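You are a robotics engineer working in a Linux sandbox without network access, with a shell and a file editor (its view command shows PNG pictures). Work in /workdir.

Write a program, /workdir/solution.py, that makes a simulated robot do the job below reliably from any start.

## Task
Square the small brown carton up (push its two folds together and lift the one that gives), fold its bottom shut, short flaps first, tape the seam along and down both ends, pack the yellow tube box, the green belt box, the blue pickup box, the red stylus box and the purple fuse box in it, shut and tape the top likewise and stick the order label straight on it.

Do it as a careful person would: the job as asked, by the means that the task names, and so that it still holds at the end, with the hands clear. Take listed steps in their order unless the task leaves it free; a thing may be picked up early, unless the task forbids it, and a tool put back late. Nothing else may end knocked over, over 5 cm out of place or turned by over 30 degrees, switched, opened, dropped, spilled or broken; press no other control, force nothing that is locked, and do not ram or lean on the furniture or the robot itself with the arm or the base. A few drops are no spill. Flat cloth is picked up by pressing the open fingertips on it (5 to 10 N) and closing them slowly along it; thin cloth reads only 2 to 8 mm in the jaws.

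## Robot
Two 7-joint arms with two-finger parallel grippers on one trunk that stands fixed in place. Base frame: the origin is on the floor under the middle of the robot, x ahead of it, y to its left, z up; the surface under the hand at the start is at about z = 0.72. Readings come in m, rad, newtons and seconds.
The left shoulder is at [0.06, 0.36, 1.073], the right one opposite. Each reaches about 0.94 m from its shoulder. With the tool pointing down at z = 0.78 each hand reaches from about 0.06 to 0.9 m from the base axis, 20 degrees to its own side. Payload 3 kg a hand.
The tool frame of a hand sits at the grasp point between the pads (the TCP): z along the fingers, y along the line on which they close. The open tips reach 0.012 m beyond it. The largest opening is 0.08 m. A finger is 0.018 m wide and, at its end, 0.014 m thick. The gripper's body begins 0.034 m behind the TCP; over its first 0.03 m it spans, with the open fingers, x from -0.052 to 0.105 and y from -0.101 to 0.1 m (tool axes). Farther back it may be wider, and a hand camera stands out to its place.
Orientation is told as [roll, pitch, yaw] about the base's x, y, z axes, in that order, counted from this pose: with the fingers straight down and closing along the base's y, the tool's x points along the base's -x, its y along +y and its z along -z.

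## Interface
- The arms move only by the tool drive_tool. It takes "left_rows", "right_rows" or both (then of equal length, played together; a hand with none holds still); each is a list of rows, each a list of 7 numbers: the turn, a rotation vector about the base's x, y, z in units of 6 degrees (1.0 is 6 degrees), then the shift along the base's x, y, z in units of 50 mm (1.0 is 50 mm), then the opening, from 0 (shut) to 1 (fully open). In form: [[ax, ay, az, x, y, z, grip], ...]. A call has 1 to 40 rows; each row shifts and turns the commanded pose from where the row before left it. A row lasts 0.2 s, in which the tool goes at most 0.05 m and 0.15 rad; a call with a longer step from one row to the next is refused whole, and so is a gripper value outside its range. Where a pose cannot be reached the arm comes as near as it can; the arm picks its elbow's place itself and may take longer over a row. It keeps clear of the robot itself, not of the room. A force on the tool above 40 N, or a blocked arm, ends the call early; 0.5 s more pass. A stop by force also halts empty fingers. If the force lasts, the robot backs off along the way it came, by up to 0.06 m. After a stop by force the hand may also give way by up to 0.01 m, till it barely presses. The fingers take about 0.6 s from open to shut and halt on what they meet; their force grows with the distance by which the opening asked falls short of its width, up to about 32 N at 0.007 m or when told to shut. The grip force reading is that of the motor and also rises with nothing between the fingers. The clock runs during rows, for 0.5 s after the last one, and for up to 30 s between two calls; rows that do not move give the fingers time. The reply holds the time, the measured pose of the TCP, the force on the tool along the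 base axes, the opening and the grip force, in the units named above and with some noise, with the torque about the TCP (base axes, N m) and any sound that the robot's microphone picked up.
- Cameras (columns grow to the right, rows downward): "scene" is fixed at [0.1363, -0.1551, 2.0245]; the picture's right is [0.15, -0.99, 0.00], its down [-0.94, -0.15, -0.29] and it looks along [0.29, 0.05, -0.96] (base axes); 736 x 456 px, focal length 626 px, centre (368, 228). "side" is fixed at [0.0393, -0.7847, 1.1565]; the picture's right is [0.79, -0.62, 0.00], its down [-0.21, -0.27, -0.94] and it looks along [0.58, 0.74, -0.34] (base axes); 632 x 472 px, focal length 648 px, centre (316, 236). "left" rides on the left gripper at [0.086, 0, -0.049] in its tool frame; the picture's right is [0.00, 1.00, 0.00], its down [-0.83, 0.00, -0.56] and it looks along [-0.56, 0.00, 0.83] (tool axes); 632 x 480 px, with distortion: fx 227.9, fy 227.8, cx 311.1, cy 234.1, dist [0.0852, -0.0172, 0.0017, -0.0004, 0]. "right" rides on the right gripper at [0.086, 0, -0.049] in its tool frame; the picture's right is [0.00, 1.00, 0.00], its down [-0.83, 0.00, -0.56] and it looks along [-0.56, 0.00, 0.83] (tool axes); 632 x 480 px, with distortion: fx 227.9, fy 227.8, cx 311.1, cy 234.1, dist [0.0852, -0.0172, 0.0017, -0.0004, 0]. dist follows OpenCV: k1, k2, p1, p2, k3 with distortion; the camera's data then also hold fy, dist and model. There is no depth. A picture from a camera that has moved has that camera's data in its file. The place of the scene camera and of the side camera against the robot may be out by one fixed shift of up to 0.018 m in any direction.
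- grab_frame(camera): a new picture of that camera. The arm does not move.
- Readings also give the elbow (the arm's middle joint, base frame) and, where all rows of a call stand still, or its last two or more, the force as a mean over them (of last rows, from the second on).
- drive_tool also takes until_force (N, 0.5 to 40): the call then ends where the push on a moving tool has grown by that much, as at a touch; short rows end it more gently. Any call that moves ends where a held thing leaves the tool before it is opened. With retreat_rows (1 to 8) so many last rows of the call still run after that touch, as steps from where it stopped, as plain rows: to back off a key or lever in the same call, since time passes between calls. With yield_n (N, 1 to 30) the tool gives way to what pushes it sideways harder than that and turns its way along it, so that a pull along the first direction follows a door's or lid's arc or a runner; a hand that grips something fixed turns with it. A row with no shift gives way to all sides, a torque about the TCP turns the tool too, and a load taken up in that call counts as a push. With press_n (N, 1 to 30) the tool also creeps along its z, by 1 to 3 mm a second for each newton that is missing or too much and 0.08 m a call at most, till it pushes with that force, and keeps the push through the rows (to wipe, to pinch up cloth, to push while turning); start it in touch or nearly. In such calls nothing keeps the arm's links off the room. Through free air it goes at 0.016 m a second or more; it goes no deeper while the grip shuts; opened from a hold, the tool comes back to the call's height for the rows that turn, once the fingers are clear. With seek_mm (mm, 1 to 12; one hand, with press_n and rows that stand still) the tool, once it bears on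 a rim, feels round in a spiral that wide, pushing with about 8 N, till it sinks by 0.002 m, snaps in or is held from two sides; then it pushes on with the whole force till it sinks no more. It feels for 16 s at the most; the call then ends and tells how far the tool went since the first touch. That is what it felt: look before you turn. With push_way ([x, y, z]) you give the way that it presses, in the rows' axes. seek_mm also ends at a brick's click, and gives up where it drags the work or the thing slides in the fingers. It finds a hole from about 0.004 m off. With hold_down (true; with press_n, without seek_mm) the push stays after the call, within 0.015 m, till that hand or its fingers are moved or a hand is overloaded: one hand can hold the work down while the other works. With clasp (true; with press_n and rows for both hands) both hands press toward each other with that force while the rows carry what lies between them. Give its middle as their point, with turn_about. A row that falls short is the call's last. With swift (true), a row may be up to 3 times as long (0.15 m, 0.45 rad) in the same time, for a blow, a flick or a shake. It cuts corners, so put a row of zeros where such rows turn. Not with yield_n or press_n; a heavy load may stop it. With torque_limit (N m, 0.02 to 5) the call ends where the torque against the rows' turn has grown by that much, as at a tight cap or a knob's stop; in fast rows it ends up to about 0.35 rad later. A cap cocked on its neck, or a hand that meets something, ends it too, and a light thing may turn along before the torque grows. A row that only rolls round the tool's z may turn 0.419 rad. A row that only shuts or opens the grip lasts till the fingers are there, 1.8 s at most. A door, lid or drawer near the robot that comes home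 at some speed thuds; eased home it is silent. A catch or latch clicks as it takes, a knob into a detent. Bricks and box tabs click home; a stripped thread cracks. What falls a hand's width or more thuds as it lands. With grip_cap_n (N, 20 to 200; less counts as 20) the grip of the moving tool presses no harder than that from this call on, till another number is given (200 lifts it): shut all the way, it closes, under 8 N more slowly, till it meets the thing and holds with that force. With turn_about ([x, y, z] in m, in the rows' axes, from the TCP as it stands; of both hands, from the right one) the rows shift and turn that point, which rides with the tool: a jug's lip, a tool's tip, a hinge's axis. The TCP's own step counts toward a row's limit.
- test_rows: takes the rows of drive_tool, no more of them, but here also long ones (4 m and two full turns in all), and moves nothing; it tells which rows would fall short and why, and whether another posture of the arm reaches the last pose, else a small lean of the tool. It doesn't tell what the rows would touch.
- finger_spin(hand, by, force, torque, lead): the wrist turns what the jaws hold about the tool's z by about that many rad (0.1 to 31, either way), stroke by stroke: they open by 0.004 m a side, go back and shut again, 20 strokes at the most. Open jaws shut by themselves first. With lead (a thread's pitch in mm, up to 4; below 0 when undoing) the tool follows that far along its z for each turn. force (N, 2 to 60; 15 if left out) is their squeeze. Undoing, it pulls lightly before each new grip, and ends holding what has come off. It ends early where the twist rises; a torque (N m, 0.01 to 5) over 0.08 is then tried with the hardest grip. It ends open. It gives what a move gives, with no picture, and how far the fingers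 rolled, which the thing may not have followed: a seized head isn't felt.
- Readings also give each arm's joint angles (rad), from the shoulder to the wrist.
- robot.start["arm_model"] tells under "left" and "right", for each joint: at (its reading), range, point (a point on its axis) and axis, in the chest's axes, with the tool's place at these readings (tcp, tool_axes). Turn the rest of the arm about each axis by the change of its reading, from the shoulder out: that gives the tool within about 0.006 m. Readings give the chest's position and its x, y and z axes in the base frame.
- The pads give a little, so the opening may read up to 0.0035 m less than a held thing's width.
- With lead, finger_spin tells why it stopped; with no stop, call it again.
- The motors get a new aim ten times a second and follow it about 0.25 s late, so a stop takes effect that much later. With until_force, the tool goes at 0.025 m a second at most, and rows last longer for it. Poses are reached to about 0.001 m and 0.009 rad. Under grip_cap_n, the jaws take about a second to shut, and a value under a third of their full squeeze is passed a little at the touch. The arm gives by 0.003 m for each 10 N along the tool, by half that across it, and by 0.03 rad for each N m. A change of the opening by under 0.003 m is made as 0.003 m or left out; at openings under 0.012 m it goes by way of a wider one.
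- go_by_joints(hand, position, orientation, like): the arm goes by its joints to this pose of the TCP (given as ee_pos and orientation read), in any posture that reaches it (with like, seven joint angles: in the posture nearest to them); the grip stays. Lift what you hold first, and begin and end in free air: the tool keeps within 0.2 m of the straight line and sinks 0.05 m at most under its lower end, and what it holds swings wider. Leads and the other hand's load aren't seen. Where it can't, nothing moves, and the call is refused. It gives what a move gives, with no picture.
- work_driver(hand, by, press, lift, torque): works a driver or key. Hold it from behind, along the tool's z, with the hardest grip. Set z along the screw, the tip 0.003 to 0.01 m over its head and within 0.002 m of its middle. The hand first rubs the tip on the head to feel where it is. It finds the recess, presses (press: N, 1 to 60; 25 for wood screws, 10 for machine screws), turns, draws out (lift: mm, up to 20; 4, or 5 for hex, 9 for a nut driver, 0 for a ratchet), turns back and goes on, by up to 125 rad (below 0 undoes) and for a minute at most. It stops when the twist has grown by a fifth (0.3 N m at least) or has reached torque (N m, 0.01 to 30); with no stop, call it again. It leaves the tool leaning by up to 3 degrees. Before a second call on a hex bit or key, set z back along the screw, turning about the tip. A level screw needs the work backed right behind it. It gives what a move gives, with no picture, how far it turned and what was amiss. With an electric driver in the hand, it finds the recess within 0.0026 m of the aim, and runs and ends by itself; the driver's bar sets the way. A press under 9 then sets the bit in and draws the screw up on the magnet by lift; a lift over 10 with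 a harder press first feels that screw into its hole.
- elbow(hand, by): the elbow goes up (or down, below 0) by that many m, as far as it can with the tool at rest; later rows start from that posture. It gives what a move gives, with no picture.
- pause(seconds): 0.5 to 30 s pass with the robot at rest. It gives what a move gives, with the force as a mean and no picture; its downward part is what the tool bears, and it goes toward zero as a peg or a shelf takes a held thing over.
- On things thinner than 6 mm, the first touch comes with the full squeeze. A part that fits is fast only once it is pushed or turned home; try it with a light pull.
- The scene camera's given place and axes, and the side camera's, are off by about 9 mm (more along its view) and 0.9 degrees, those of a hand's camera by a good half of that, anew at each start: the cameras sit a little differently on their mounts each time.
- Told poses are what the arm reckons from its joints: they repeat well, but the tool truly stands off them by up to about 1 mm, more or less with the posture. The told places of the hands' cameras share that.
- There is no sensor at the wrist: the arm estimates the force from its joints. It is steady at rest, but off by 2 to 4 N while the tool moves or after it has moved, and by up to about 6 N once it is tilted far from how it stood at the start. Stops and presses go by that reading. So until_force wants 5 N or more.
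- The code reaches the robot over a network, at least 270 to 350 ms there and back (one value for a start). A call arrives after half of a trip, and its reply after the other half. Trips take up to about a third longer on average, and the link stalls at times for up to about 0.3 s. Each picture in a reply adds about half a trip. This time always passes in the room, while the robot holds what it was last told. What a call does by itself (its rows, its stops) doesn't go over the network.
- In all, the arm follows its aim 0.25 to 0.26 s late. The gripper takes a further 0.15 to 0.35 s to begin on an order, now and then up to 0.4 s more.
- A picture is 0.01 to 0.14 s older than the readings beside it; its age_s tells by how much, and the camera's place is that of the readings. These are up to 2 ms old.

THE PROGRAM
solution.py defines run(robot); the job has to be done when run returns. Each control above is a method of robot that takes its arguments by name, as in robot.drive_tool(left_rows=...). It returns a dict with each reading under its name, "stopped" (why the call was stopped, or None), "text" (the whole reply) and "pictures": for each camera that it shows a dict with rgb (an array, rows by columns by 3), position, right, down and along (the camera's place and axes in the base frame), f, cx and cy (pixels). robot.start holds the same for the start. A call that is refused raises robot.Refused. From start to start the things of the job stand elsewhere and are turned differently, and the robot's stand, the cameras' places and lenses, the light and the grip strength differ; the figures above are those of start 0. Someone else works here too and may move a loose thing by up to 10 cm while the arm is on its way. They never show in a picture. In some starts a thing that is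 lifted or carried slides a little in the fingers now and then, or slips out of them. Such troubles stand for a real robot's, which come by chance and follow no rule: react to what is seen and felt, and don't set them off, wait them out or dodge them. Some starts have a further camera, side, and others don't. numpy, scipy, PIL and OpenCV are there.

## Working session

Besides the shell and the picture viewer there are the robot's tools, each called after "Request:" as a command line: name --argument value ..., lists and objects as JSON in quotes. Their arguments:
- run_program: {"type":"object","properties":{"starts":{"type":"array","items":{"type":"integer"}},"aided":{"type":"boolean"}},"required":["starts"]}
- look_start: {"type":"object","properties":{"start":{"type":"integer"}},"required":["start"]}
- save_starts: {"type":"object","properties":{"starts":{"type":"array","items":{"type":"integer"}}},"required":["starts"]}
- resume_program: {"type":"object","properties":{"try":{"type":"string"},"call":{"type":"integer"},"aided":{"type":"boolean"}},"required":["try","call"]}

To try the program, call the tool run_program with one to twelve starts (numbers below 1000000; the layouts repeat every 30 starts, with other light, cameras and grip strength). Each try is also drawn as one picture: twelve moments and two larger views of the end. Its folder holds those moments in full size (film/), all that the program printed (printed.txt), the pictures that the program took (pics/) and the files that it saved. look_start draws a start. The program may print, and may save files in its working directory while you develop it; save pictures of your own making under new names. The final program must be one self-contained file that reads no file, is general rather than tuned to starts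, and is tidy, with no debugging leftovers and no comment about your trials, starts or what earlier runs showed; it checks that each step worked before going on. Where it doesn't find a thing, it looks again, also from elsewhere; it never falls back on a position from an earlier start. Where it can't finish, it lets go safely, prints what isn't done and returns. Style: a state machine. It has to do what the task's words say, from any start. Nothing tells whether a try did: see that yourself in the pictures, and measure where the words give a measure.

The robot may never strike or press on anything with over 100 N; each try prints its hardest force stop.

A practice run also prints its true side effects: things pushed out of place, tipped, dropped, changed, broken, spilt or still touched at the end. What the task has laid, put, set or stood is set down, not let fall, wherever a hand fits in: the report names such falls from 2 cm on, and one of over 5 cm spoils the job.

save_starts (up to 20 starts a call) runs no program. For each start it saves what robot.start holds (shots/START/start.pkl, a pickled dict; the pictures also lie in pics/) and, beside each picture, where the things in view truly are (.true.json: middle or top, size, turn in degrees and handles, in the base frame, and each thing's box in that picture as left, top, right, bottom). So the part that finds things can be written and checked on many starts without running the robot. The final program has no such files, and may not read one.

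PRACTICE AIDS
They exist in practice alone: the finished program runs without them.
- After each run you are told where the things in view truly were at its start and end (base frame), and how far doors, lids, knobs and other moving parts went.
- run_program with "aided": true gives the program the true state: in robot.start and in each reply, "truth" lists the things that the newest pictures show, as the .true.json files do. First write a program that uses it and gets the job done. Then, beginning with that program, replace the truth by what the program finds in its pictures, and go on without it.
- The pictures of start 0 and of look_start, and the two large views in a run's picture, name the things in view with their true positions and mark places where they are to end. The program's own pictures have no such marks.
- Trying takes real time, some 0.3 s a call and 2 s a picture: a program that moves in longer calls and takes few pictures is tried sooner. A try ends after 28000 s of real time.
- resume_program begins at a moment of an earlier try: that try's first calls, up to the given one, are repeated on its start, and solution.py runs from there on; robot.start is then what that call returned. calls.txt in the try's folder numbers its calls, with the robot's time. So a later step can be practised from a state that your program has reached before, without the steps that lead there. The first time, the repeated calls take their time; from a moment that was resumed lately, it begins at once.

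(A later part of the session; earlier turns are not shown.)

```bash
cd /workdir; grep -H "see taped\|see labelled" runs/076_*/log.txt | sed 's/runs.076_start//; s/.log.txt//' | cut -c1-140; cat tools/tt.py; python3 tools/tt.py '076_*' | cut -c1-220
```

```text
1005:  see taped [0.46, 0.46, 0.39, 0.33, 0.09, 0.08, 0.25, 0.21] 0s True
1005:  see taped [0.47, 0.45, 0.4, 0.32, 0.15, 0.19, 0.29, 0.26] 0s True
1005:  see labelled [0.85] 0s True
60:  see taped [0.43, 0.44, 0.41, 0.37, 0.08, 0.07, 0.38, 0.01] 0s False
60:  see taped [0.45, 0.43, 0.39, 0.34, 0.09, 0.08, 0.36, 0.01] 0s False
60:  see taped [0.45, 0.43, 0.4, 0.35, 0.08, 0.07, 0.32, 0.01] 0s False
60:  see taped [0.43, 0.43, 0.4, 0.35, 0.14, 0.17, 0.31, 0.27] 0s True
60:  see labelled [0.84] 0s True
61:  see taped [0.43, 0.44, 0.44, 0.41, 0.1, 0.1, 0.21, 0.17] 0s True
61:  see taped [0.39, 0.42, 0.43, 0.41, 0.13, 0.19, 0.23, 0.21] 0s True
61:  see labelled [0.78] 0s True
63:  see taped [0.39, 0.42, 0.38, 0.34, 0.11, 0.09, 0.27, 0.25] 0s True
63:  see taped [0.43, 0.4, 0.38, 0.28, 0.2, 0.21, 0.29, 0.26] 0s True
63:  see labelled [0.77] 0s True
66:  see taped [0.43, 0.46, 0.42, 0.4, 0.09, 0.09, 0.26, 0.22] 0s True
66:  see taped [0.41, 0.42, 0.42, 0.4, 0.12, 0.13, 0.31, 0.28] 0s True
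66:  see labelled [0.6] 0s False
72:  see taped [0.46, 0.48, 0.42, 0.38, 0.08, 0.09, 0.25, 0.22] 0s True
72:  see taped [0.44, 0.48, 0.43, 0.38, 0.13, 0.19, 0.3, 0.27] 0s True
72:  see labelled [0.85] 0s True
74:  see taped [0.43, 0.43, 0.38, 0.34, 0.09, 0.09, 0.03] 0s False
74:  see taped [0.43, 0.41, 0.37, 0.33, 0.09, 0.08, 0.29, 0.0] 0s False
74:  see taped [0.43, 0.42, 0.38, 0.33, 0.09, 0.08, 0.3, 0.01] 0s False
74:  see taped [0.43, 0.41, 0.37, 0.3, 0.2, 0.2, 0.01] 0s False
74:  see taped [0.42, 0.4, 0.37, 0.3, 0.19, 0.21, 0.29, 0.12] 0s True
74:  see labelled [0.69] 0s True
78:  see taped [0.46, 0.45, 0.39, 0.33, 0.1, 0.1, 0.3, 0.01] 0s False
78:  see taped [0.0] 0s False
78:  see taped [0.43, 0.4, 0.35, 0.29, 0.13, 0.08, 0.28, 0.01] 0s False
78:  see taped [0.0] 0s False
78:  see taped [0.42, 0.39, 0.33, 0.26, 0.12, 0.08, 0.24, 0.21] 0s True
78:  see taped [0.45, 0.42, 0.38, 0.3, 0.16, 0.17, 0.3, 0.27] 0s True
78:  see labelled [0.67] 0s True
80:  see taped [0.48, 0.49, 0.42, 0.36, 0.19, 0.17, 0.33, 0.01] 0s False
80:  see taped [0.0] 0s False
80:  see taped [0.0] 0s False
80:  see taped [0.0] 0s False
80:  see taped [0.0] 0s False
80:  see taped [0.0] 0s False
80:  see taped [0.44, 0.42, 0.37, 0.3, 0.15, 0.14, 0.25, 0.01] 0s False
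85:  see taped [0.44, 0.43, 0.4, 0.34, 0.08, 0.08, 0.33, 0.3] 0s True
85:  see taped [0.44, 0.41, 0.38, 0.29, 0.17, 0.18, 0.33, 0.3] 0s True
88:  see taped [0.44, 0.45, 0.41, 0.39, 0.09, 0.09, 0.04] 0s False
88:  see taped [0.45, 0.46, 0.44, 0.4, 0.1, 0.09, 0.22, 0.18] 0s True
88:  see taped [0.38, 0.43, 0.42, 0.39, 0.13, 0.17, 0.29, 0.13] 0s True
88:  see labelled [0.74] 0s True
"""tt.py RUN...: one block per tape attempt"""
import sys,glob,re
for pat in sys.argv[1:]:
  for d in sorted(glob.glob('/workdir/runs/'+pat)):
    L=re.sub(r'\n  #\d+ ~',' |',open(d+'/log.txt').read()).split('\n[')
    for i,s in enumerate(L):
        if not re.match(r'\[?\d+\] tape ',s): continue
        print(d.split('/')[-1],s.split('\n')[0][:60])
        out=[]
        for l in s.split('\n')[1:]:
            if 'find_gun_sli' in l: out.append('see'+re.findall(r'\[[^]]*\]',l)[-1].replace(' ',''))
            elif 'TROUBLE' in l: out.append(l.strip()[:60])
            m=re.search(r'roller l(\S+) n(\S+) u(\S+) Fn(\S+) Fz(\S+) Tz(\S+)(?: gun(\S+))?',l)
            if m and abs(float(m[1]))<50 and float(m[3])<60:
                c=re.search(r'C\[(\S+?),(\S+?),(\S+?)\]',l)
                out.append('\n    n%.0f u%.0f Fz%.0f T%s %s %s C%s %s'%(float(m[2]),float(m[3]),float(m[5]),m[6],m[7],re.search(r' r\[[^]]*\]F\[[^]]*\]w0.0(\d+)',l)[1],c and ','.join(x[2:] for x in c.groups()),' '.join(re.findall(r'heard: ([a-z, ]*)',l))))
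        t=re.search(r'see taped.*?(\[[\d., ]+\])\)',L[i+1]) if i+1<len(L) else None
        print('  ',' '.join(out),'=>',t and t[1])
076_start1005 11] tape t=232 inverted 0.513 0.031 y108.2 s2 [90 89 89 90]
   
    n-136 u42 Fz-6 T0.31 [28,-18,14] 219 C533,.038,841  see[1.2,0.0,-1.0] 
    n-105 u20 Fz-6 T0.31 [29,-18,15] 219 C533,.039,841 rip  
    n-51 u13 Fz1 T0.50 [29,-17,15] 219 C533,.039,841 rip  
    n40 u13 Fz5 T0.68 [29,-18,15] 219 C533,.038,841 rip  
    n121 u-2 Fz-5 T0.53 [28,-17,15] 219 C533,.038,841 rip  
    n120 u-48 Fz-6 T0.44 [30,-12,15] 241 C533,.038,841 rip  => None
076_start1005 31] tape t=676 upright 0.501 0.021 y111.3 s-3 [89 90 90 90]
   
    n-136 u41 Fz-4 T0.29 [27,-17,15] 219 C53,.042,775  see[1.4,0.0,-1.5] 
    n-106 u20 Fz-6 T0.41 [30,-17,16] 219 C53,.042,775 rip, snap, rip  
    n-50 u12 Fz-2 T0.47 [29,-17,16] 219 C53,.042,775 rip  
    n41 u12 Fz2 T0.59 [29,-17,15] 219 C53,.042,775 rip  
    n122 u-1 Fz-5 T0.59 [28,-17,16] 219 C53,.042,775 rip  
    n121 u-46 Fz-6 T0.56 [30,-13,16] 241 C53,.042,775 rip, snap, rip  => None
076_start19 16] tape t=263 inverted 0.489 0.039 y111.8 s2 [90 89 90 90]
   TROUBLE stopped in row 12 (right hand): the held thing left  => None
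076_start60 11] tape t=295 inverted 0.507 -0.115 y107.3 s2 [90 89 89 90]
   
    n-133 u41 Fz-3 T0.21 None 217 CNone  see[-0.5,-0.0,-0.3] 
    n-104 u19 Fz-4 T0.27 None 217 CNone rip   
    n-48 u14 Fz8 T0.45 None 217 CNone rip   
    n42 u14 Fz10 T0.53 None 217 CNone rip   
    n124 u-3 Fz-2 T0.49 None 217 CNone rip   
    n122 u-48 Fz-4 T0.49 None 22 CNone rip   => None
076_start60 13] tape t=379 inverted 0.529 -0.118 y113.5 s4 [87 86 88 92]
   
    n-137 u41 Fz-3 T0.19 None 217 CNone  see[0.2,0.0,-0.0] 
    n-108 u18 Fz-4 T0.23 None 217 CNone rip   
    n-52 u12 Fz7 T0.41 None 217 CNone rip   
    n38 u12 Fz6 T0.28 None 217 CNone rip   
    n122 u-2 Fz-3 T0.42 None 217 CNone rip, rip   
    n121 u-48 Fz-3 T0.40 None 232 CNone rip   => None
076_start60 15] tape t=460 inverted 0.536 -0.121 y116.7 s3 [87 87 88 92]
   
    n-136 u42 Fz-5 T0.15 None 217 CNone  see[-0.1,-0.0,0.6] 
    n-106 u20 Fz-4 T0.21 None 217 CNone rip   
    n-51 u13 Fz4 T0.18 None 217 CNone rip   
    n40 u13 Fz8 T0.14 None 217 CNone rip   
    n122 u-2 Fz-3 T0.28 None 217 CNone rip   
    n121 u-48 Fz-5 T0.27 None 22 CNone rip   => None
076_start60 32] tape t=788 upright 0.501 -0.116 y110.7 s-3 [90 90 90 90]
   
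    n-136 u42 Fz-4 T0.26 [27,-17,15] 217 C53,.182,775  see[-0.7,-0.0,-0.3] 
    n-105 u20 Fz-4 T0.13 [28,-17,16] 22 C529,.182,775 rip, snap, rip  
    n-50 u14 Fz6 T0.26 [28,-17,15] 217 C529,.182,775 rip  
    n40 u14 Fz6 T0.23 [28,-17,15] 217 C529,.182,775 rip  
    n122 u-2 Fz-3 T0.25 [28,-17,16] 217 C529,.182,775 rip  
    n121 u-48 Fz-3 T0.30 [29,-14,15] 232 C534,.181,775 rip, snap, rip  => None
076_start61 8] tape t=120 inverted 0.597 0.028 y88.7 s3 [90 88 90 90]
   
    n-135 u41 Fz-5 T-0.25 [27,-17,16] 218 C593,.042,841  see[0.5,0.0,1.1] 
    n-104 u19 Fz-4 T-0.11 [27,-17,16] 218 C592,.042,841 rip  
    n-50 u12 Fz3 T-0.03 [27,-17,16] 218 C592,.042,841 rip  
    n41 u12 Fz4 T-0.08 [27,-17,15] 218 C592,.042,841 rip  
    n123 u-2 Fz-4 T0.10 [27,-17,16] 218 C592,.042,841 rip  
    n120 u-49 Fz-3 T-0.05 [29,-13,16] 241 C592,.042,841 rip  => None
076_start61 29] tape t=530 upright 0.604 0.020 y90.9 s-3 [89 90 90 91]
   
    n-135 u42 Fz-5 T-0.07 [27,-18,15] 218 C609,.048,775  see[0.4,0.0,-0.1] 
    n-107 u20 Fz-6 T-0.11 [29,-17,16] 218 C609,.048,775 rip, snap, rip  
    n-50 u14 Fz5 T-0.13 [30,-18,15] 218 C609,.048,775 rip  
    n39 u14 Fz6 T-0.09 [29,-17,15] 218 C609,.048,775 rip  
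    n121 u-2 Fz-3 T0.25 [29,-17,15] 218 C609,.048,775 rip  
    n120 u-48 Fz-3 T0.05 [31,-13,15] 241 C609,.048,775 rip, snap, rip  => None
076_start63 10] tape t=171 inverted 0.433 0.037 y118.7 s2 [90 89 89 89]
   
    n-134 u42 Fz-4 T0.23 [27,-18,14] 219 C464,.026,841  see[1.0,0.0,0.5] 
    n-104 u20 Fz-4 T0.22 [27,-18,15] 219 C464,.026,841 rip  
    n-50 u11 Fz-2 T0.28 [27,-18,15] 219 C464,.026,841  
    n41 u11 Fz4 T0.25 [27,-18,15] 219 C464,.027,841 rip, rip  
    n123 u-2 Fz-4 T0.47 [27,-18,14] 219 C464,.027,841 rip  
    n123 u-48 Fz-4 T0.25 [28,-14,14] 234 C465,.027,841 rip  => None
076_start63 27] tape t=511 upright 0.406 -0.010 y124.6 s-3 [90 90 89 90]
   
    n-136 u41 Fz-4 T0.33 [28,-17,15] 219 C449,.064,775  see[1.2,0.0,0.5] 
    n-105 u20 Fz-5 T0.20 [28,-17,16] 219 C449,.065,775 rip, snap, rip, rip  
    n-50 u13 Fz2 T0.38 [29,-17,16] 219 C449,.065,775 rip  
    n40 u12 Fz4 T0.23 [28,-17,16] 219 C449,.065,775 rip  
    n123 u-2 Fz-4 T0.42 [29,-18,16] 219 C449,.065,775 rip  
    n121 u-48 Fz-4 T0.37 [29,-14,15] 234 C449,.065,775 rip, snap, rip  => None
076_start66 10] tape t=156 inverted 0.603 -0.111 y87.5 s2 [90 89 87 90]
   
    n-135 u41 Fz-5 T-0.08 [27,-17,14] 22 C598,.181,841  see[1.0,-0.0,-1.5] 
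    n-105 u19 Fz-3 T-0.22 [28,-18,15] 22 C598,.181,841 rip  
    n-50 u13 Fz4 T0.01 [28,-18,15] 22 C598,.181,841 rip  
    n40 u13 Fz8 T0.09 [29,-17,16] 22 C598,.181,841 rip  
    n123 u-4 Fz-4 T0.09 [30,-17,16] 22 C598,.181,841 rip  
    n121 u-49 Fz-5 T-0.02 [31,-12,16] 244 C599,.181,841 rip  => None
076_start66 32] tape t=593 upright 0.601 -0.123 y88.7 s-4 [88 90 90 91]
   
    n-135 u42 Fz-5 T-0.20 [26,-18,16] 22 C605,.191,775  see[0.9,-0.0,-0.7] 
    n-105 u20 Fz-4 T-0.14 [28,-17,16] 22 C604,.192,775 rip, snap, rip  
    n-51 u13 Fz4 T0.03 [28,-18,16] 22 C605,.192,775 rip  
    n39 u13 Fz7 T-0.09 [29,-18,16] 22 C604,.192,775 rip  
    n122 u-2 Fz-3 T0.08 [29,-17,16] 22 C605,.192,775 rip  
    n121 u-47 Fz-4 T-0.04 [31,-12,16] 244 C605,.192,775 rip, snap, rip  => None
076_start72 12] tape t=197 inverted 0.541 0.018 y101.1 s2 [90 89 90 90]
   
    n-136 u41 Fz-2 T0.17 [29,-18,15] 22 C553,.051,841  see[0.9,0.0,-0.0] 
    n-106 u20 Fz-1 T0.29 [30,-17,15] 22 C553,.051,841 rip  
    n-52 u13 Fz6 T0.29 [29,-18,16] 22 C553,.051,841 rip  
    n38 u14 Fz12 T0.38 [30,-17,15] 22 C553,.051,841 rip  
    n122 u-2 Fz-2 T0.40 [30,-17,15] 22 C553,.051,841 rip  
    n120 u-48 Fz-0 T0.24 [32,-13,15] 242 C554,.051,841 rip  => None
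076_start72 33] tape t=579 upright 0.540 0.010 y102.4 s-3 [89 90 90 91]
   
    n-134 u41 Fz-2 T0.01 [27,-17,14] 22 C56,.056,775  see[-0.1,0.0,-1.0] 
    n-104 u20 Fz-3 T0.14 [29,-17,15] 22 C559,.056,775 rip, snap, rip  
    n-50 u14 Fz8 T0.15 [30,-17,15] 22 C559,.056,775 rip  
    n40 u14 Fz10 T0.47 [29,-17,15] 22 C559,.056,775 rip  
    n123 u-1 Fz-1 T0.33 [30,-18,15] 22 C559,.056,775 rip  
    n122 u-47 Fz-3 T0.34 [31,-13,15] 242 C559,.056,775 rip, snap, rip  => None
076_start74 10] tape t=157 inverted 0.479 -0.059 y112.3 s2 [90 87 89 90]
   
    n-136 u41 Fz-6 T-0.21 [26,-17,15] 218 C504,.126,841  see[-0.6,-0.0,0.5] 
    n-104 u20 Fz-4 T-0.19 [29,-18,16] 218 C504,.126,841 rip  
    n-50 u15 Fz8 T-0.12 [29,-17,16] 218 C504,.126,841 rip  
    n40 u15 Fz10 T-0.09 [29,-18,16] 218 C504,.126,841 rip  
    n123 u-3 Fz-6 T0.06 [29,-17,16] 218 C504,.126,841 rip  
    n121 u-49 Fz-7 T-0.05 [32,-12,15] 248 C504,.126,841  => None
076_start74 12] tape t=237 inverted 0.481 -0.060 y113.2 s4 [89 88 92 92]
   
    n-136 u40 Fz-3 T-0.31 [27,-18,15] 218 C504,.127,841  see[-0.8,-0.0,-0.4] 
    n-106 u19 Fz-4 T-0.20 [30,-18,16] 218 C504,.128,841 rip  
    n-51 u15 Fz14 T-0.12 [29,-17,16] 218 C504,.128,841 rip  
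    n39 u15 Fz15 T-0.14 [29,-18,16] 218 C504,.127,841 rip, rip  
    n122 u-2 Fz-4 T-0.07 [29,-17,15] 218 C504,.127,841 rip  
    n122 u-49 Fz-4 T-0.13 [31,-11,15] 248 C504,.127,841 rip  => None
076_start74 14] tape t=316 inverted 0.481 -0.061 y113.3 s4 [89 89 92 91]
   
    n-136 u41 Fz-3 T-0.10 [31,-17,19] 218 C504,.128,841  see[4.0,-0.0,3.2] 
    n-135 u41 Fz-4 T-0.26 [27,-17,15] 218 C504,.128,841  see[-0.7,0.0,0.2] 
    n-104 u20 Fz-4 T-0.20 [29,-18,15] 218 C504,.128,841 rip  
    n-50 u15 Fz11 T-0.07 [29,-17,16] 218 C504,.128,841 rip  
    n42 u15 Fz11 T0.08 [29,-17,16] 218 C504,.129,841 rip  
    n124 u-3 Fz-5 T0.06 [29,-17,15] 218 C504,.128,841 rip  
    n124 u-49 Fz-4 T-0.03 [31,-11,15] 248 C504,.128,841 rip  => None
076_start74 31] tape t=675 upright 0.455 -0.067 y118.2 s-3 [89 90 90 90]
   
    n-135 u41 Fz-4 T-0.23 [27,-17,16] 218 C491,.127,775  see[-0.8,0.0,0.1] 
    n-105 u19 Fz-4 T-0.20 [30,-18,15] 218 C491,.127,775 rip, snap, rip  
    n-50 u15 Fz9 T-0.13 [30,-17,15] 218 C491,.127,775 rip, rip  
    n40 u15 Fz16 T0.03 [29,-17,15] 218 C491,.127,775 rip  
    n123 u-3 Fz-4 T-0.06 [29,-17,16] 218 C491,.127,775 rip  
    n121 u-48 Fz-5 T-0.00 [32,-11,14] 252 C491,.127,775  => None
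076_start74 33] tape t=756 upright 0.456 -0.067 y118.5 s-2 [86 85 92 92]
   
    n-136 u41 Fz-5 T-0.22 [27,-17,15] 218 C492,.127,775  see[-1.1,0.0,-0.0] 
    n-106 u20 Fz-5 T-0.13 [29,-17,15] 218 C492,.128,775 rip, snap, rip  
    n-50 u15 Fz8 T-0.05 [30,-17,16] 218 C492,.128,775 rip, rip  
    n39 u15 Fz16 T-0.20 [29,-17,15] 218 C492,.128,775 rip  
    n122 u-3 Fz-4 T0.05 [30,-17,15] 218 C492,.128,775 rip  
    n120 u-49 Fz-6 T-0.04 [32,-11,15] 252 C492,.128,775 rip  => None
076_start78 10] tape t=154 inverted 0.479 -0.112 y112.0 s2 [90 88 89 90]
   
    n-135 u42 Fz-1 T0.06 [28,-18,15] 22 C503,.18,841  see[-0.2,0.0,0.1] 
    n-105 u20 Fz-1 T0.22 [28,-17,16] 22 C502,.18,841 rip  
    n-49 u14 Fz6 T0.11 [29,-17,16] 22 C502,.18,841 rip  
    n41 u14 Fz8 T0.15 [28,-17,16] 22 C502,.18,841 rip  
    n122 u-2 Fz0 T0.21 [28,-18,16] 22 C502,.18,841 rip  
    n122 u-47 Fz-3 T0.18 [29,-17,15] 22 C555,.184,843 rip  => None
076_start78 12] tape t=235 inverted 0.515 -0.129 y129.5 s3 [87 90 88 92]
   TROUBLE stopped in row 15 (left hand): the force on the tool => None
076_start78 15] tape t=252 inverted 0.515 -0.129 y130.0 s3 [88 87 70 89]
   
    n-136 u42 Fz-2 T0.23 [27,-17,15] 22 C557,.185,841  see[0.1,0.0,0.5] TROUBLE stopped in row 5 (right hand): the arm was blocked ( => None
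076_start78 18] tape t=314 inverted 0.516 -0.130 y129.4 s3 [88 87 91 89]
   
    n-138 u42 Fz-2 T0.18 [28,-17,15] 22 C556,.187,841  see[0.6,0.0,-0.3] TROUBLE stopped in row 6 (right hand): the arm was blocked ( => None
076_start78 21] tape t=379 inverted 0.516 -0.131 y129.4 s3 [88 87 70 93]
   
    n-136 u42 Fz-2 T0.15 [27,-17,15] 22 C557,.188,841  see[-0.1,0.0,-0.8] 
    n-106 u20 Fz-1 T0.22 [29,-17,15] 22 C557,.188,841 rip  
    n-51 u14 Fz6 T0.16 [29,-18,15] 22 C557,.188,841 rip  
    n40 u14 Fz6 T0.23 [28,-17,15] 22 C557,.188,841 rip  
    n123 u-1 Fz-2 T0.33 [29,-17,15] 22 C557,.188,841 rip  
    n122 u-47 Fz-2 T0.38 [29,-13,15] 238 C557,.188,841 rip  => None
076_start78 42] tape t=734 upright 0.458 -0.115 y118.0 s-3 [90 90 90 91]
   
    n-136 u42 Fz-2 T0.19 [27,-17,16] 22 C494,.175,775  see[0.8,0.0,-0.1] 
    n-105 u19 Fz-2 T0.07 [29,-17,17] 22 C493,.176,775 rip, snap, rip  
    n-49 u12 Fz4 T0.15 [29,-17,17] 22 C494,.176,775 rip  
    n40 u13 Fz6 T0.22 [28,-17,17] 22 C493,.176,775 rip  
    n122 u-1 Fz-3 T0.36 [28,-17,16] 22 C493,.176,775 rip  
    n120 u-47 Fz-3 T0.25 [28,-14,16] 234 C494,.176,775 rip, snap, rip  => None
076_start80 8] tape t=130 inverted 0.487 0.035 y111.6 s2 [90 88 86 90]
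   
    n-136 u41 Fz-8 T0.19 [27,-17,15] 22 C509,.03,841  see[2.0,0.0,-0.3] 
    n-104 u19 Fz-7 T0.15 [27,-17,15] 22 C509,.03,841 rip  
    n-49 u13 Fz3 T0.20 [29,-18,14] 22 C509,.03,841 rip  
    n40 u13 Fz3 T0.11 [30,-17,14] 22 C509,.03,841 rip  
    n123 u-3 Fz-8 T0.29 [34,-17,14] 22 C509,.03,841 rip  
    n123 u-48 Fz-8 T0.26 [33,-17,13] 22 C556,.034,843 rip  => None
076_start80 10] tape t=224 inverted 0.517 0.021 y127.7 s4 [88 90 88 90]
   TROUBLE stopped in row 16 (left hand): the force on the tool => None
076_start80 13] tape t=250 inverted 0.517 0.020 y127.7 s4 [90 86 70 91]
   TROUBLE a pose was out of reach => None
076_start80 16] tape t=320 inverted 0.518 0.019 y127.8 s4 [79 88 71 91]
   TROUBLE a pose was out of reach => None
076_start80 19] tape t=389 inverted 0.518 0.019 y127.8 s4 [90 88 71 90]
   TROUBLE a pose was out of reach => None
076_start80 22] tape t=450 inverted 0.518 0.018 y127.9 s4 [90 88 71 92]
   TROUBLE stopped in row 7 (right hand): the force on the tool => None
076_start80 25] tape t=477 inverted 0.517 0.020 y127.7 s4 [88 88 71 91]
   TROUBLE stopped in row 7 (right hand): the force on the tool => None
076_start85 8] tape t=129 inverted 0.434 -0.014 y119.7 s2 [90 88 89 89]
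   
    n-136 u42 Fz-5 T-0.08 [27,-16,15] 218 C466,.075,841  see[0.0,0.0,0.6] 
    n-106 u20 Fz-5 T-0.10 [28,-17,16] 218 C466,.075,841 rip  
    n-51 u13 Fz2 T-0.09 [28,-18,16] 218 C466,.075,841 rip  
    n39 u13 Fz6 T0.05 [28,-17,16] 218 C466,.076,841 rip  
    n123 u-2 Fz-5 T0.10 [27,-17,16] 218 C467,.076,841 rip  
    n122 u-48 Fz-5 T0.10 [28,-13,16] 235 C47,.074,841 rip  => None
076_start85 31] tape t=569 upright 0.405 -0.018 y124.0 s-3 [90 90 84 90]
   
    n-135 u42 Fz-5 T-0.11 [27,-17,16] 218 C446,.073,775  see[0.8,0.0,1.0] TROUBLE stopped in row 6 (right hand): the arm was blocked;  => None
076_start85 34] tape t=644 upright 0.397 -0.008 y125.0 s-3 [90 90 84 90]
   
    n-135 u42 Fz-5 T-0.10 [26,-17,16] 218 C44,.062,775  see[0.1,0.0,0.9] 
    n-104 u20 Fz-5 T-0.25 [27,-17,17] 218 C439,.062,775 rip, snap, rip, rip  
    n-51 u13 Fz2 T0.03 [27,-18,17] 218 C439,.062,775 rip  
    n40 u13 Fz7 T0.06 [28,-17,16] 218 C439,.062,775 rip  
    n122 u-2 Fz-4 T0.07 [27,-17,17] 218 C439,.062,775 rip  
    n120 u-47 Fz-5 T-0.02 [28,-14,17] 235 C442,.06,775 rip, snap, rip  => None
076_start88 18] tape t=268 inverted 0.599 -0.020 y90.6 s2 [90 90 89 90]
   
    n-133 u42 Fz-6 T-0.08 [27,-18,13] 219 C598,.092,841  see[0.2,-0.0,-1.2] 
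    n-104 u20 Fz-8 T-0.01 [29,-18,13] 219 C597,.092,841 rip  
    n-49 u13 Fz2 T0.18 [28,-19,14] 219 C597,.092,841 rip  
    n42 u14 Fz-1 T0.04 [29,-19,14] 219 C597,.093,841 rip  
    n124 u-2 Fz-6 T0.34 [30,-18,14] 219 C597,.093,841 rip  
    n122 u-48 Fz-8 T0.33 [32,-13,14] 248 C598,.093,841  => None
076_start88 20] tape t=344 inverted 0.601 -0.029 y91.6 s4 [90 88 87 85]
   
    n-135 u42 Fz-7 T0.05 [26,-18,14] 219 C599,.098,841  see[1.1,-0.0,-0.2] 
    n-105 u19 Fz-9 T0.08 [29,-18,14] 219 C598,.098,841 rip  
    n-49 u13 Fz-1 T0.19 [29,-18,15] 219 C599,.098,841 rip  
    n40 u13 Fz3 T0.09 [29,-18,15] 219 C598,.097,841 rip  
    n122 u-2 Fz-7 T0.29 [29,-18,16] 219 C598,.097,841 rip  
    n122 u-48 Fz-6 T0.18 [32,-11,15] 248 C598,.097,841 rip  => None
076_start88 38] tape t=705 upright 0.610 -0.073 y88.6 s-4 [90 90 90 91]
   
    n-134 u42 Fz-7 T0.12 [26,-18,13] 219 C614,.141,775  see[0.5,-0.0,-1.0] 
    n-104 u20 Fz-7 T0.09 [29,-18,13] 219 C614,.141,775 rip, snap, rip  
    n-49 u13 Fz-0 T0.31 [29,-18,13] 219 C614,.141,775 rip  
    n41 u13 Fz2 T0.13 [29,-19,13] 219 C614,.141,775 rip  
    n123 u-1 Fz-7 T0.24 [31,-19,14] 219 C614,.141,775 rip  
    n121 u-47 Fz-6 T0.22 [32,-13,14] 248 C614,.141,775 rip  => None
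```

```bash
cd /workdir && cat dev/v_tape.py; cat tools/mont.py
```

```text
exec(open('/workdir/dev/vis.py').read())
def unrolled(c,lefts):
    s=np.arange(-0.19,0.1901,0.001); n=np.clip(s,-0.1035,0.1035); up=np.where(np.abs(s)>0.1035,0.1035-np.abs(s),0)+0.002
    along=azimuth(c.yaw-c.skew)
    return c.point()+n[:,None,None]*c.near+up[:,None,None]*Z+lefts[:,None]*along, s
ims=[]
for d in runs(*sys.argv[1:]):
    try: G=groups(d)
    except Exception: continue
    e,board=eyes_of(d)
    for gs in G:
        if gs[0]['state']!='inspect_tape': continue
        V=look(e,gs); c=e.find_carton(V,unflat(gs[0]["carton"]),board); c.flaps=(90,)*4; P,s=unrolled(c,np.arange(-0.06,0.0601,0.001)); cols=[]
        for v,g in zip(V,gs):
            px=v.project(P).astype(np.float32); im=cv2.remap(cv2.imread(g['path']),px,None,cv2.INTER_LINEAR); ch=(sample(v.yellow,px)+sample(v.warm,px)); ch=np.clip((ch-np.median(ch[100:220,:25]))*250+80,0,255).astype(np.uint8)
            cols.append(np.hstack([np.clip(im*1.9,0,255).astype(np.uint8)]))
        o=np.where((s<0)[:,None,None],cols[0],cols[1]).copy(); cv2.putText(o,d.split('/')[-1].replace('start','')+':'+gs[0]['path'][-12:-9],(2,160),0,0.45,(0,255,0)); ims.append(o)
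print(len(ims)); mont(ims,"/workdir/v/a.png",8,1.7)
import sys, cv2, numpy as np
def mont(files, out, cols=3, scale=1.0, labels=True):
    ims=[cv2.imread(f) if isinstance(f,str) else f for f in files]
    h=max(i.shape[0] for i in ims); w=max(i.shape[1] for i in ims)
    rows=(len(ims)+cols-1)//cols
    M=np.zeros((rows*h,cols*w,3),np.uint8)
    for k,i in enumerate(ims):
        i=i.copy()
        if labels and isinstance(files[k],str): cv2.putText(i,files[k][-40:],(5,15),0,0.5,(0,255,255),1)
        M[(k//cols)*h:(k//cols)*h+i.shape[0],(k%cols)*w:(k%cols)*w+i.shape[1]]=i
    if scale!=1: M=cv2.resize(M,None,fx=scale,fy=scale,interpolation=cv2.INTER_AREA if scale<1 else cv2.INTER_CUBIC)
    cv2.imwrite(out,M)
if __name__=='__main__':
    mont(sys.argv[4:],sys.argv[1],int(sys.argv[2]),float(sys.argv[3]))
```

```bash
cd /workdir && export OMP_NUM_THREADS=1 && grep -H "^END" runs/076_*/log.txt; python3 dev/v_tape.py 076_start60 076_start74 076_start78 076_start88 076_start85 076_start63
```

```text
runs/076_start1005/log.txt:END t=822 grip 34.7
runs/076_start19/log.txt:END t=415 grip 37.9
runs/076_start60/log.txt:END t=926 grip 45.9
runs/076_start61/log.txt:END t=649 grip 29.5
runs/076_start63/log.txt:END t=642 grip 43.8
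runs/076_start66/log.txt:END t=767 grip 28.6
runs/076_start72/log.txt:END t=712 grip 32.8
runs/076_start74/log.txt:END t=894 grip 23.7
runs/076_start78/log.txt:END t=856 grip 39.7
runs/076_start80/log.txt:END t=506 grip 43.5
runs/076_start85/log.txt:END t=810 grip 43.7
runs/076_start88/log.txt:END t=825 grip 22.2
22
```

View /workdir/v/a.png

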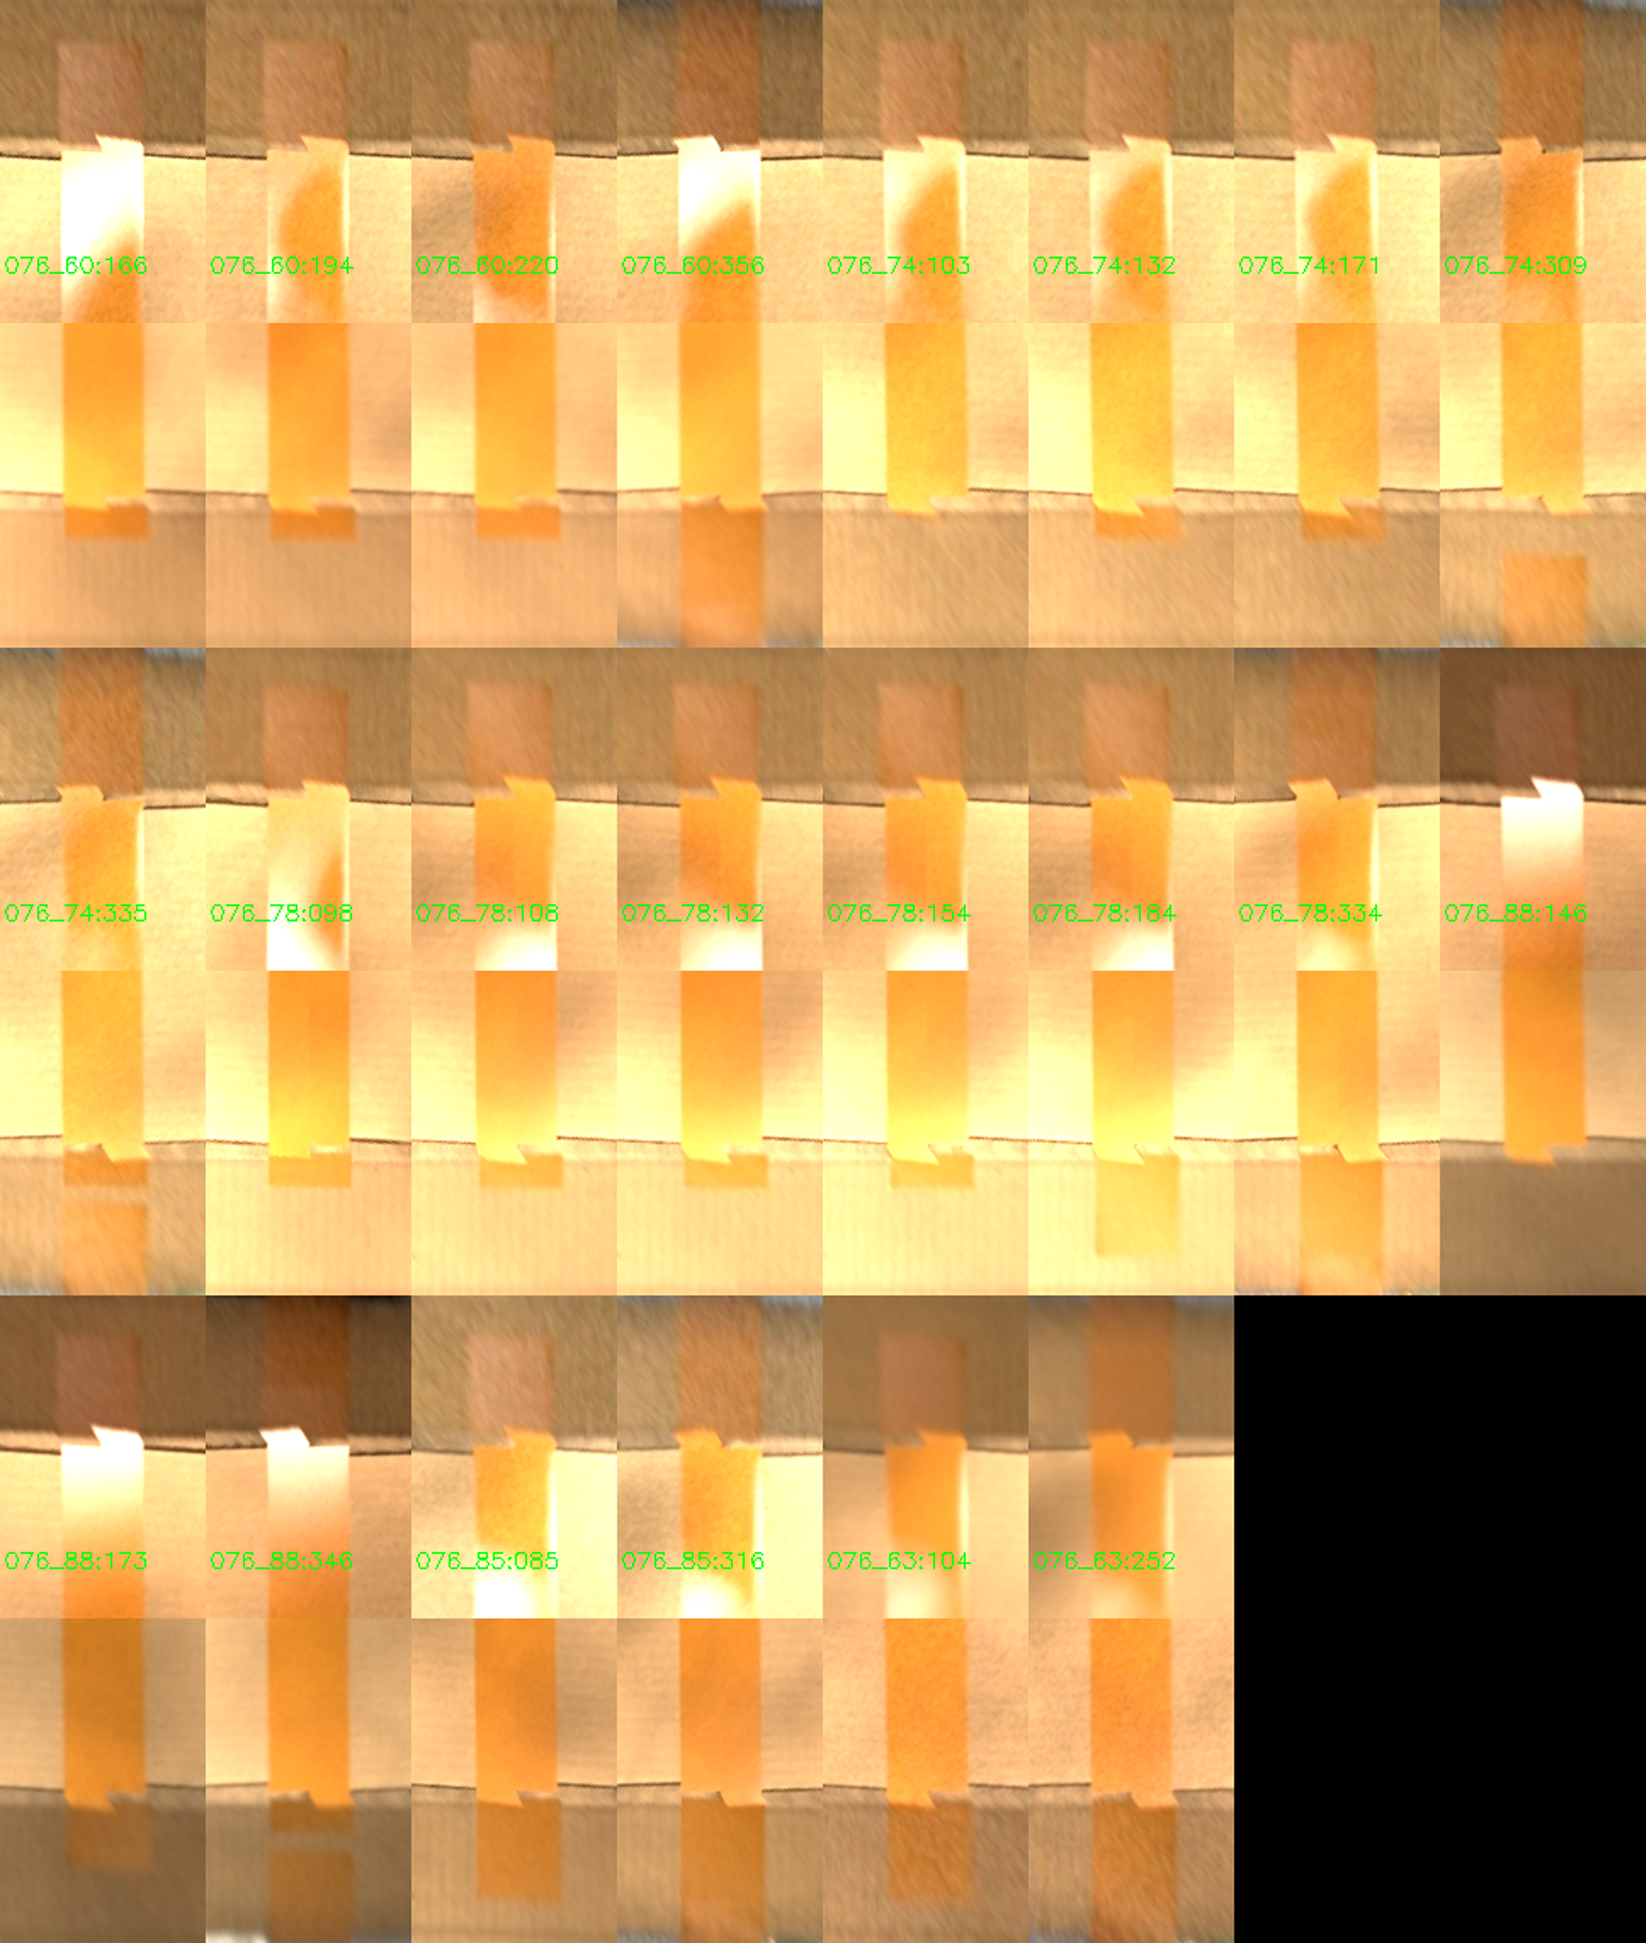

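```bash
cd /workdir && ls -lt dev tools k | head -120; cat tools/ex.py; grep -l "END_WALL\|gun_pose" dev/*.py /tmp/*.py 2>/dev/null
```

```text
-rwxr-xr-x 1 agent agent   75 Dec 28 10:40 k

dev:
total 300
-rw-r--r-- 1 agent agent 95885 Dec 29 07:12 prog.py
-rw-r--r-- 1 agent agent  1066 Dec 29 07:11 h_turn.py
-rw-r--r-- 1 agent agent    37 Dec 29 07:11 h_opt.py
-rw-r--r-- 1 agent agent  3248 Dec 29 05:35 mock.py
-rw-r--r-- 1 agent agent  3541 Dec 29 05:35 h_cmp.py
-rw-r--r-- 1 agent agent  5218 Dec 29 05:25 h_rehearse.py
-rw-r--r-- 1 agent agent  5629 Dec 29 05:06 h_log.py
-rw-r--r-- 1 agent agent  1194 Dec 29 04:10 v_tape.py
-rw-r--r-- 1 agent agent   431 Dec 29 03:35 ed.py
-rw-r--r-- 1 agent agent   949 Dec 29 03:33 v_inh.py
-rw-r--r-- 1 agent agent  2378 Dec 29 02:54 h_t2.py
-rw-r--r-- 1 agent agent  1195 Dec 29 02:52 v_tape0.py
-rw-r--r-- 1 agent agent  2283 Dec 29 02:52 vis.py
-rw-r--r-- 1 agent agent  1349 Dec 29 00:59 v_chk.py
-rw-r--r-- 1 agent agent   495 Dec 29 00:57 v_g0.py
-rw-r--r-- 1 agent agent  1240 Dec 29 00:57 v_gun.py
-rw-r--r-- 1 agent agent  1214 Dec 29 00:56 v_g1.py
-rw-r--r-- 1 agent agent  1208 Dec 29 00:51 v_bshow.py
-rw-r--r-- 1 agent agent  1936 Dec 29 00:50 v_box.py
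-rw-r--r-- 1 agent agent  1725 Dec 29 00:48 v_boxcol.py
-rw-r--r-- 1 agent agent   739 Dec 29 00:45 v_show.py
-rw-r--r-- 1 agent agent  1611 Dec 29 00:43 v_cart.py
-rw-r--r-- 1 agent agent   604 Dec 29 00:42 v_cal.py
-rw-r--r-- 1 agent agent  1865 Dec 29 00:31 h_t1.py
-rw-r--r-- 1 agent agent  1963 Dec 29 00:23 near2.py
-rw-r--r-- 1 agent agent  1107 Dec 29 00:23 near.py
-rw-r--r-- 1 agent agent   544 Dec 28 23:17 data.py
-rw-r--r-- 1 agent agent  3402 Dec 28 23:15 h_truth.py
-rw-r--r-- 1 agent agent  9964 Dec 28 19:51 h_resume.py
-rw-r--r-- 1 agent agent   655 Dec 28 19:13 resume.py
-rw-r--r-- 1 agent agent  1139 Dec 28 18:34 wdet.py
-rw-r--r-- 1 agent agent  5620 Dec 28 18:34 wsearch.py
-rw-r--r-- 1 agent agent  1193 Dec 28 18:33 wshow.py
-rw-r--r-- 1 agent agent 25655 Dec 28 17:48 lib.py
-rw-r--r-- 1 agent agent   336 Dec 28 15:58 truth.py
-rw-r--r-- 1 agent agent  4447 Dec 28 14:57 bk.py
-rwxr-xr-x 1 agent agent   134 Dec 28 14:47 mk.sh
-rw-r--r-- 1 agent agent  2356 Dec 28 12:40 kin.py
-rw-r--r-- 1 agent agent  2440 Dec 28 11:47 body.py
-rw-r--r-- 1 agent agent  2117 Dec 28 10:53 cam.py

tools:
total 48
-rw-r--r-- 1 agent agent  623 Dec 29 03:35 ex.py
-rw-r--r-- 1 agent agent 1173 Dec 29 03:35 tt.py
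-rw-r--r-- 1 agent agent  849 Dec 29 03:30 tr.py
-rw-r--r-- 1 agent agent  820 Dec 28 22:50 t.py
-rw-r--r-- 1 agent agent  762 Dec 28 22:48 it.py
-rw-r--r-- 1 agent agent  388 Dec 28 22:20 g.py
-rw-r--r-- 1 agent agent  910 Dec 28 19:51 f.py
-rwxr-xr-x 1 agent agent  137 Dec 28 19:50 s.sh
-rwxr-xr-x 1 agent agent  201 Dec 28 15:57 p.sh
-rw-r--r-- 1 agent agent 1088 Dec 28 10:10 m.py
-rw-r--r-- 1 agent agent  811 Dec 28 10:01 tab.py
-rw-r--r-- 1 agent agent  765 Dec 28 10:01 mont.py
import sys,glob,re
for pat in sys.argv[1:]:
  for d in sorted(glob.glob('/workdir/runs/'+pat)):
    print(d); on=False
    for l in re.sub(r'\n  #\d+ ~',' |',open(d+'/log.txt').read()).split('\n'):
        if l.startswith('EXP') or 'TROUBLE' in l or 'find_gun_sl' in l: print(l[:110]); on=True
        m=re.search(r'roller l(\S+) n(\S+) u(\S+) Fn(\S+) Fz(\S+) Tz(\S+)(?: gun(\S+))?',l)
        if m and on: print('  l%.0f n%.1f u%.1f Fn%s Fz%s T%s'%(float(m[1]),float(m[2]),float(m[3]),m[4],m[5],m[6]),(m[7] or '').strip('[]'),re.search(r' r\[[^]]*\]F\[[^]]*\]w0.0(\d+)',l)[1],' '.join(re.findall(r'heard: ([a-z, ]*)',l)))
dev/h_t1.py
dev/h_t2.py
dev/near.py
dev/near2.py
dev/prog.py
/tmp/n3.py
/tmp/n4.py
```

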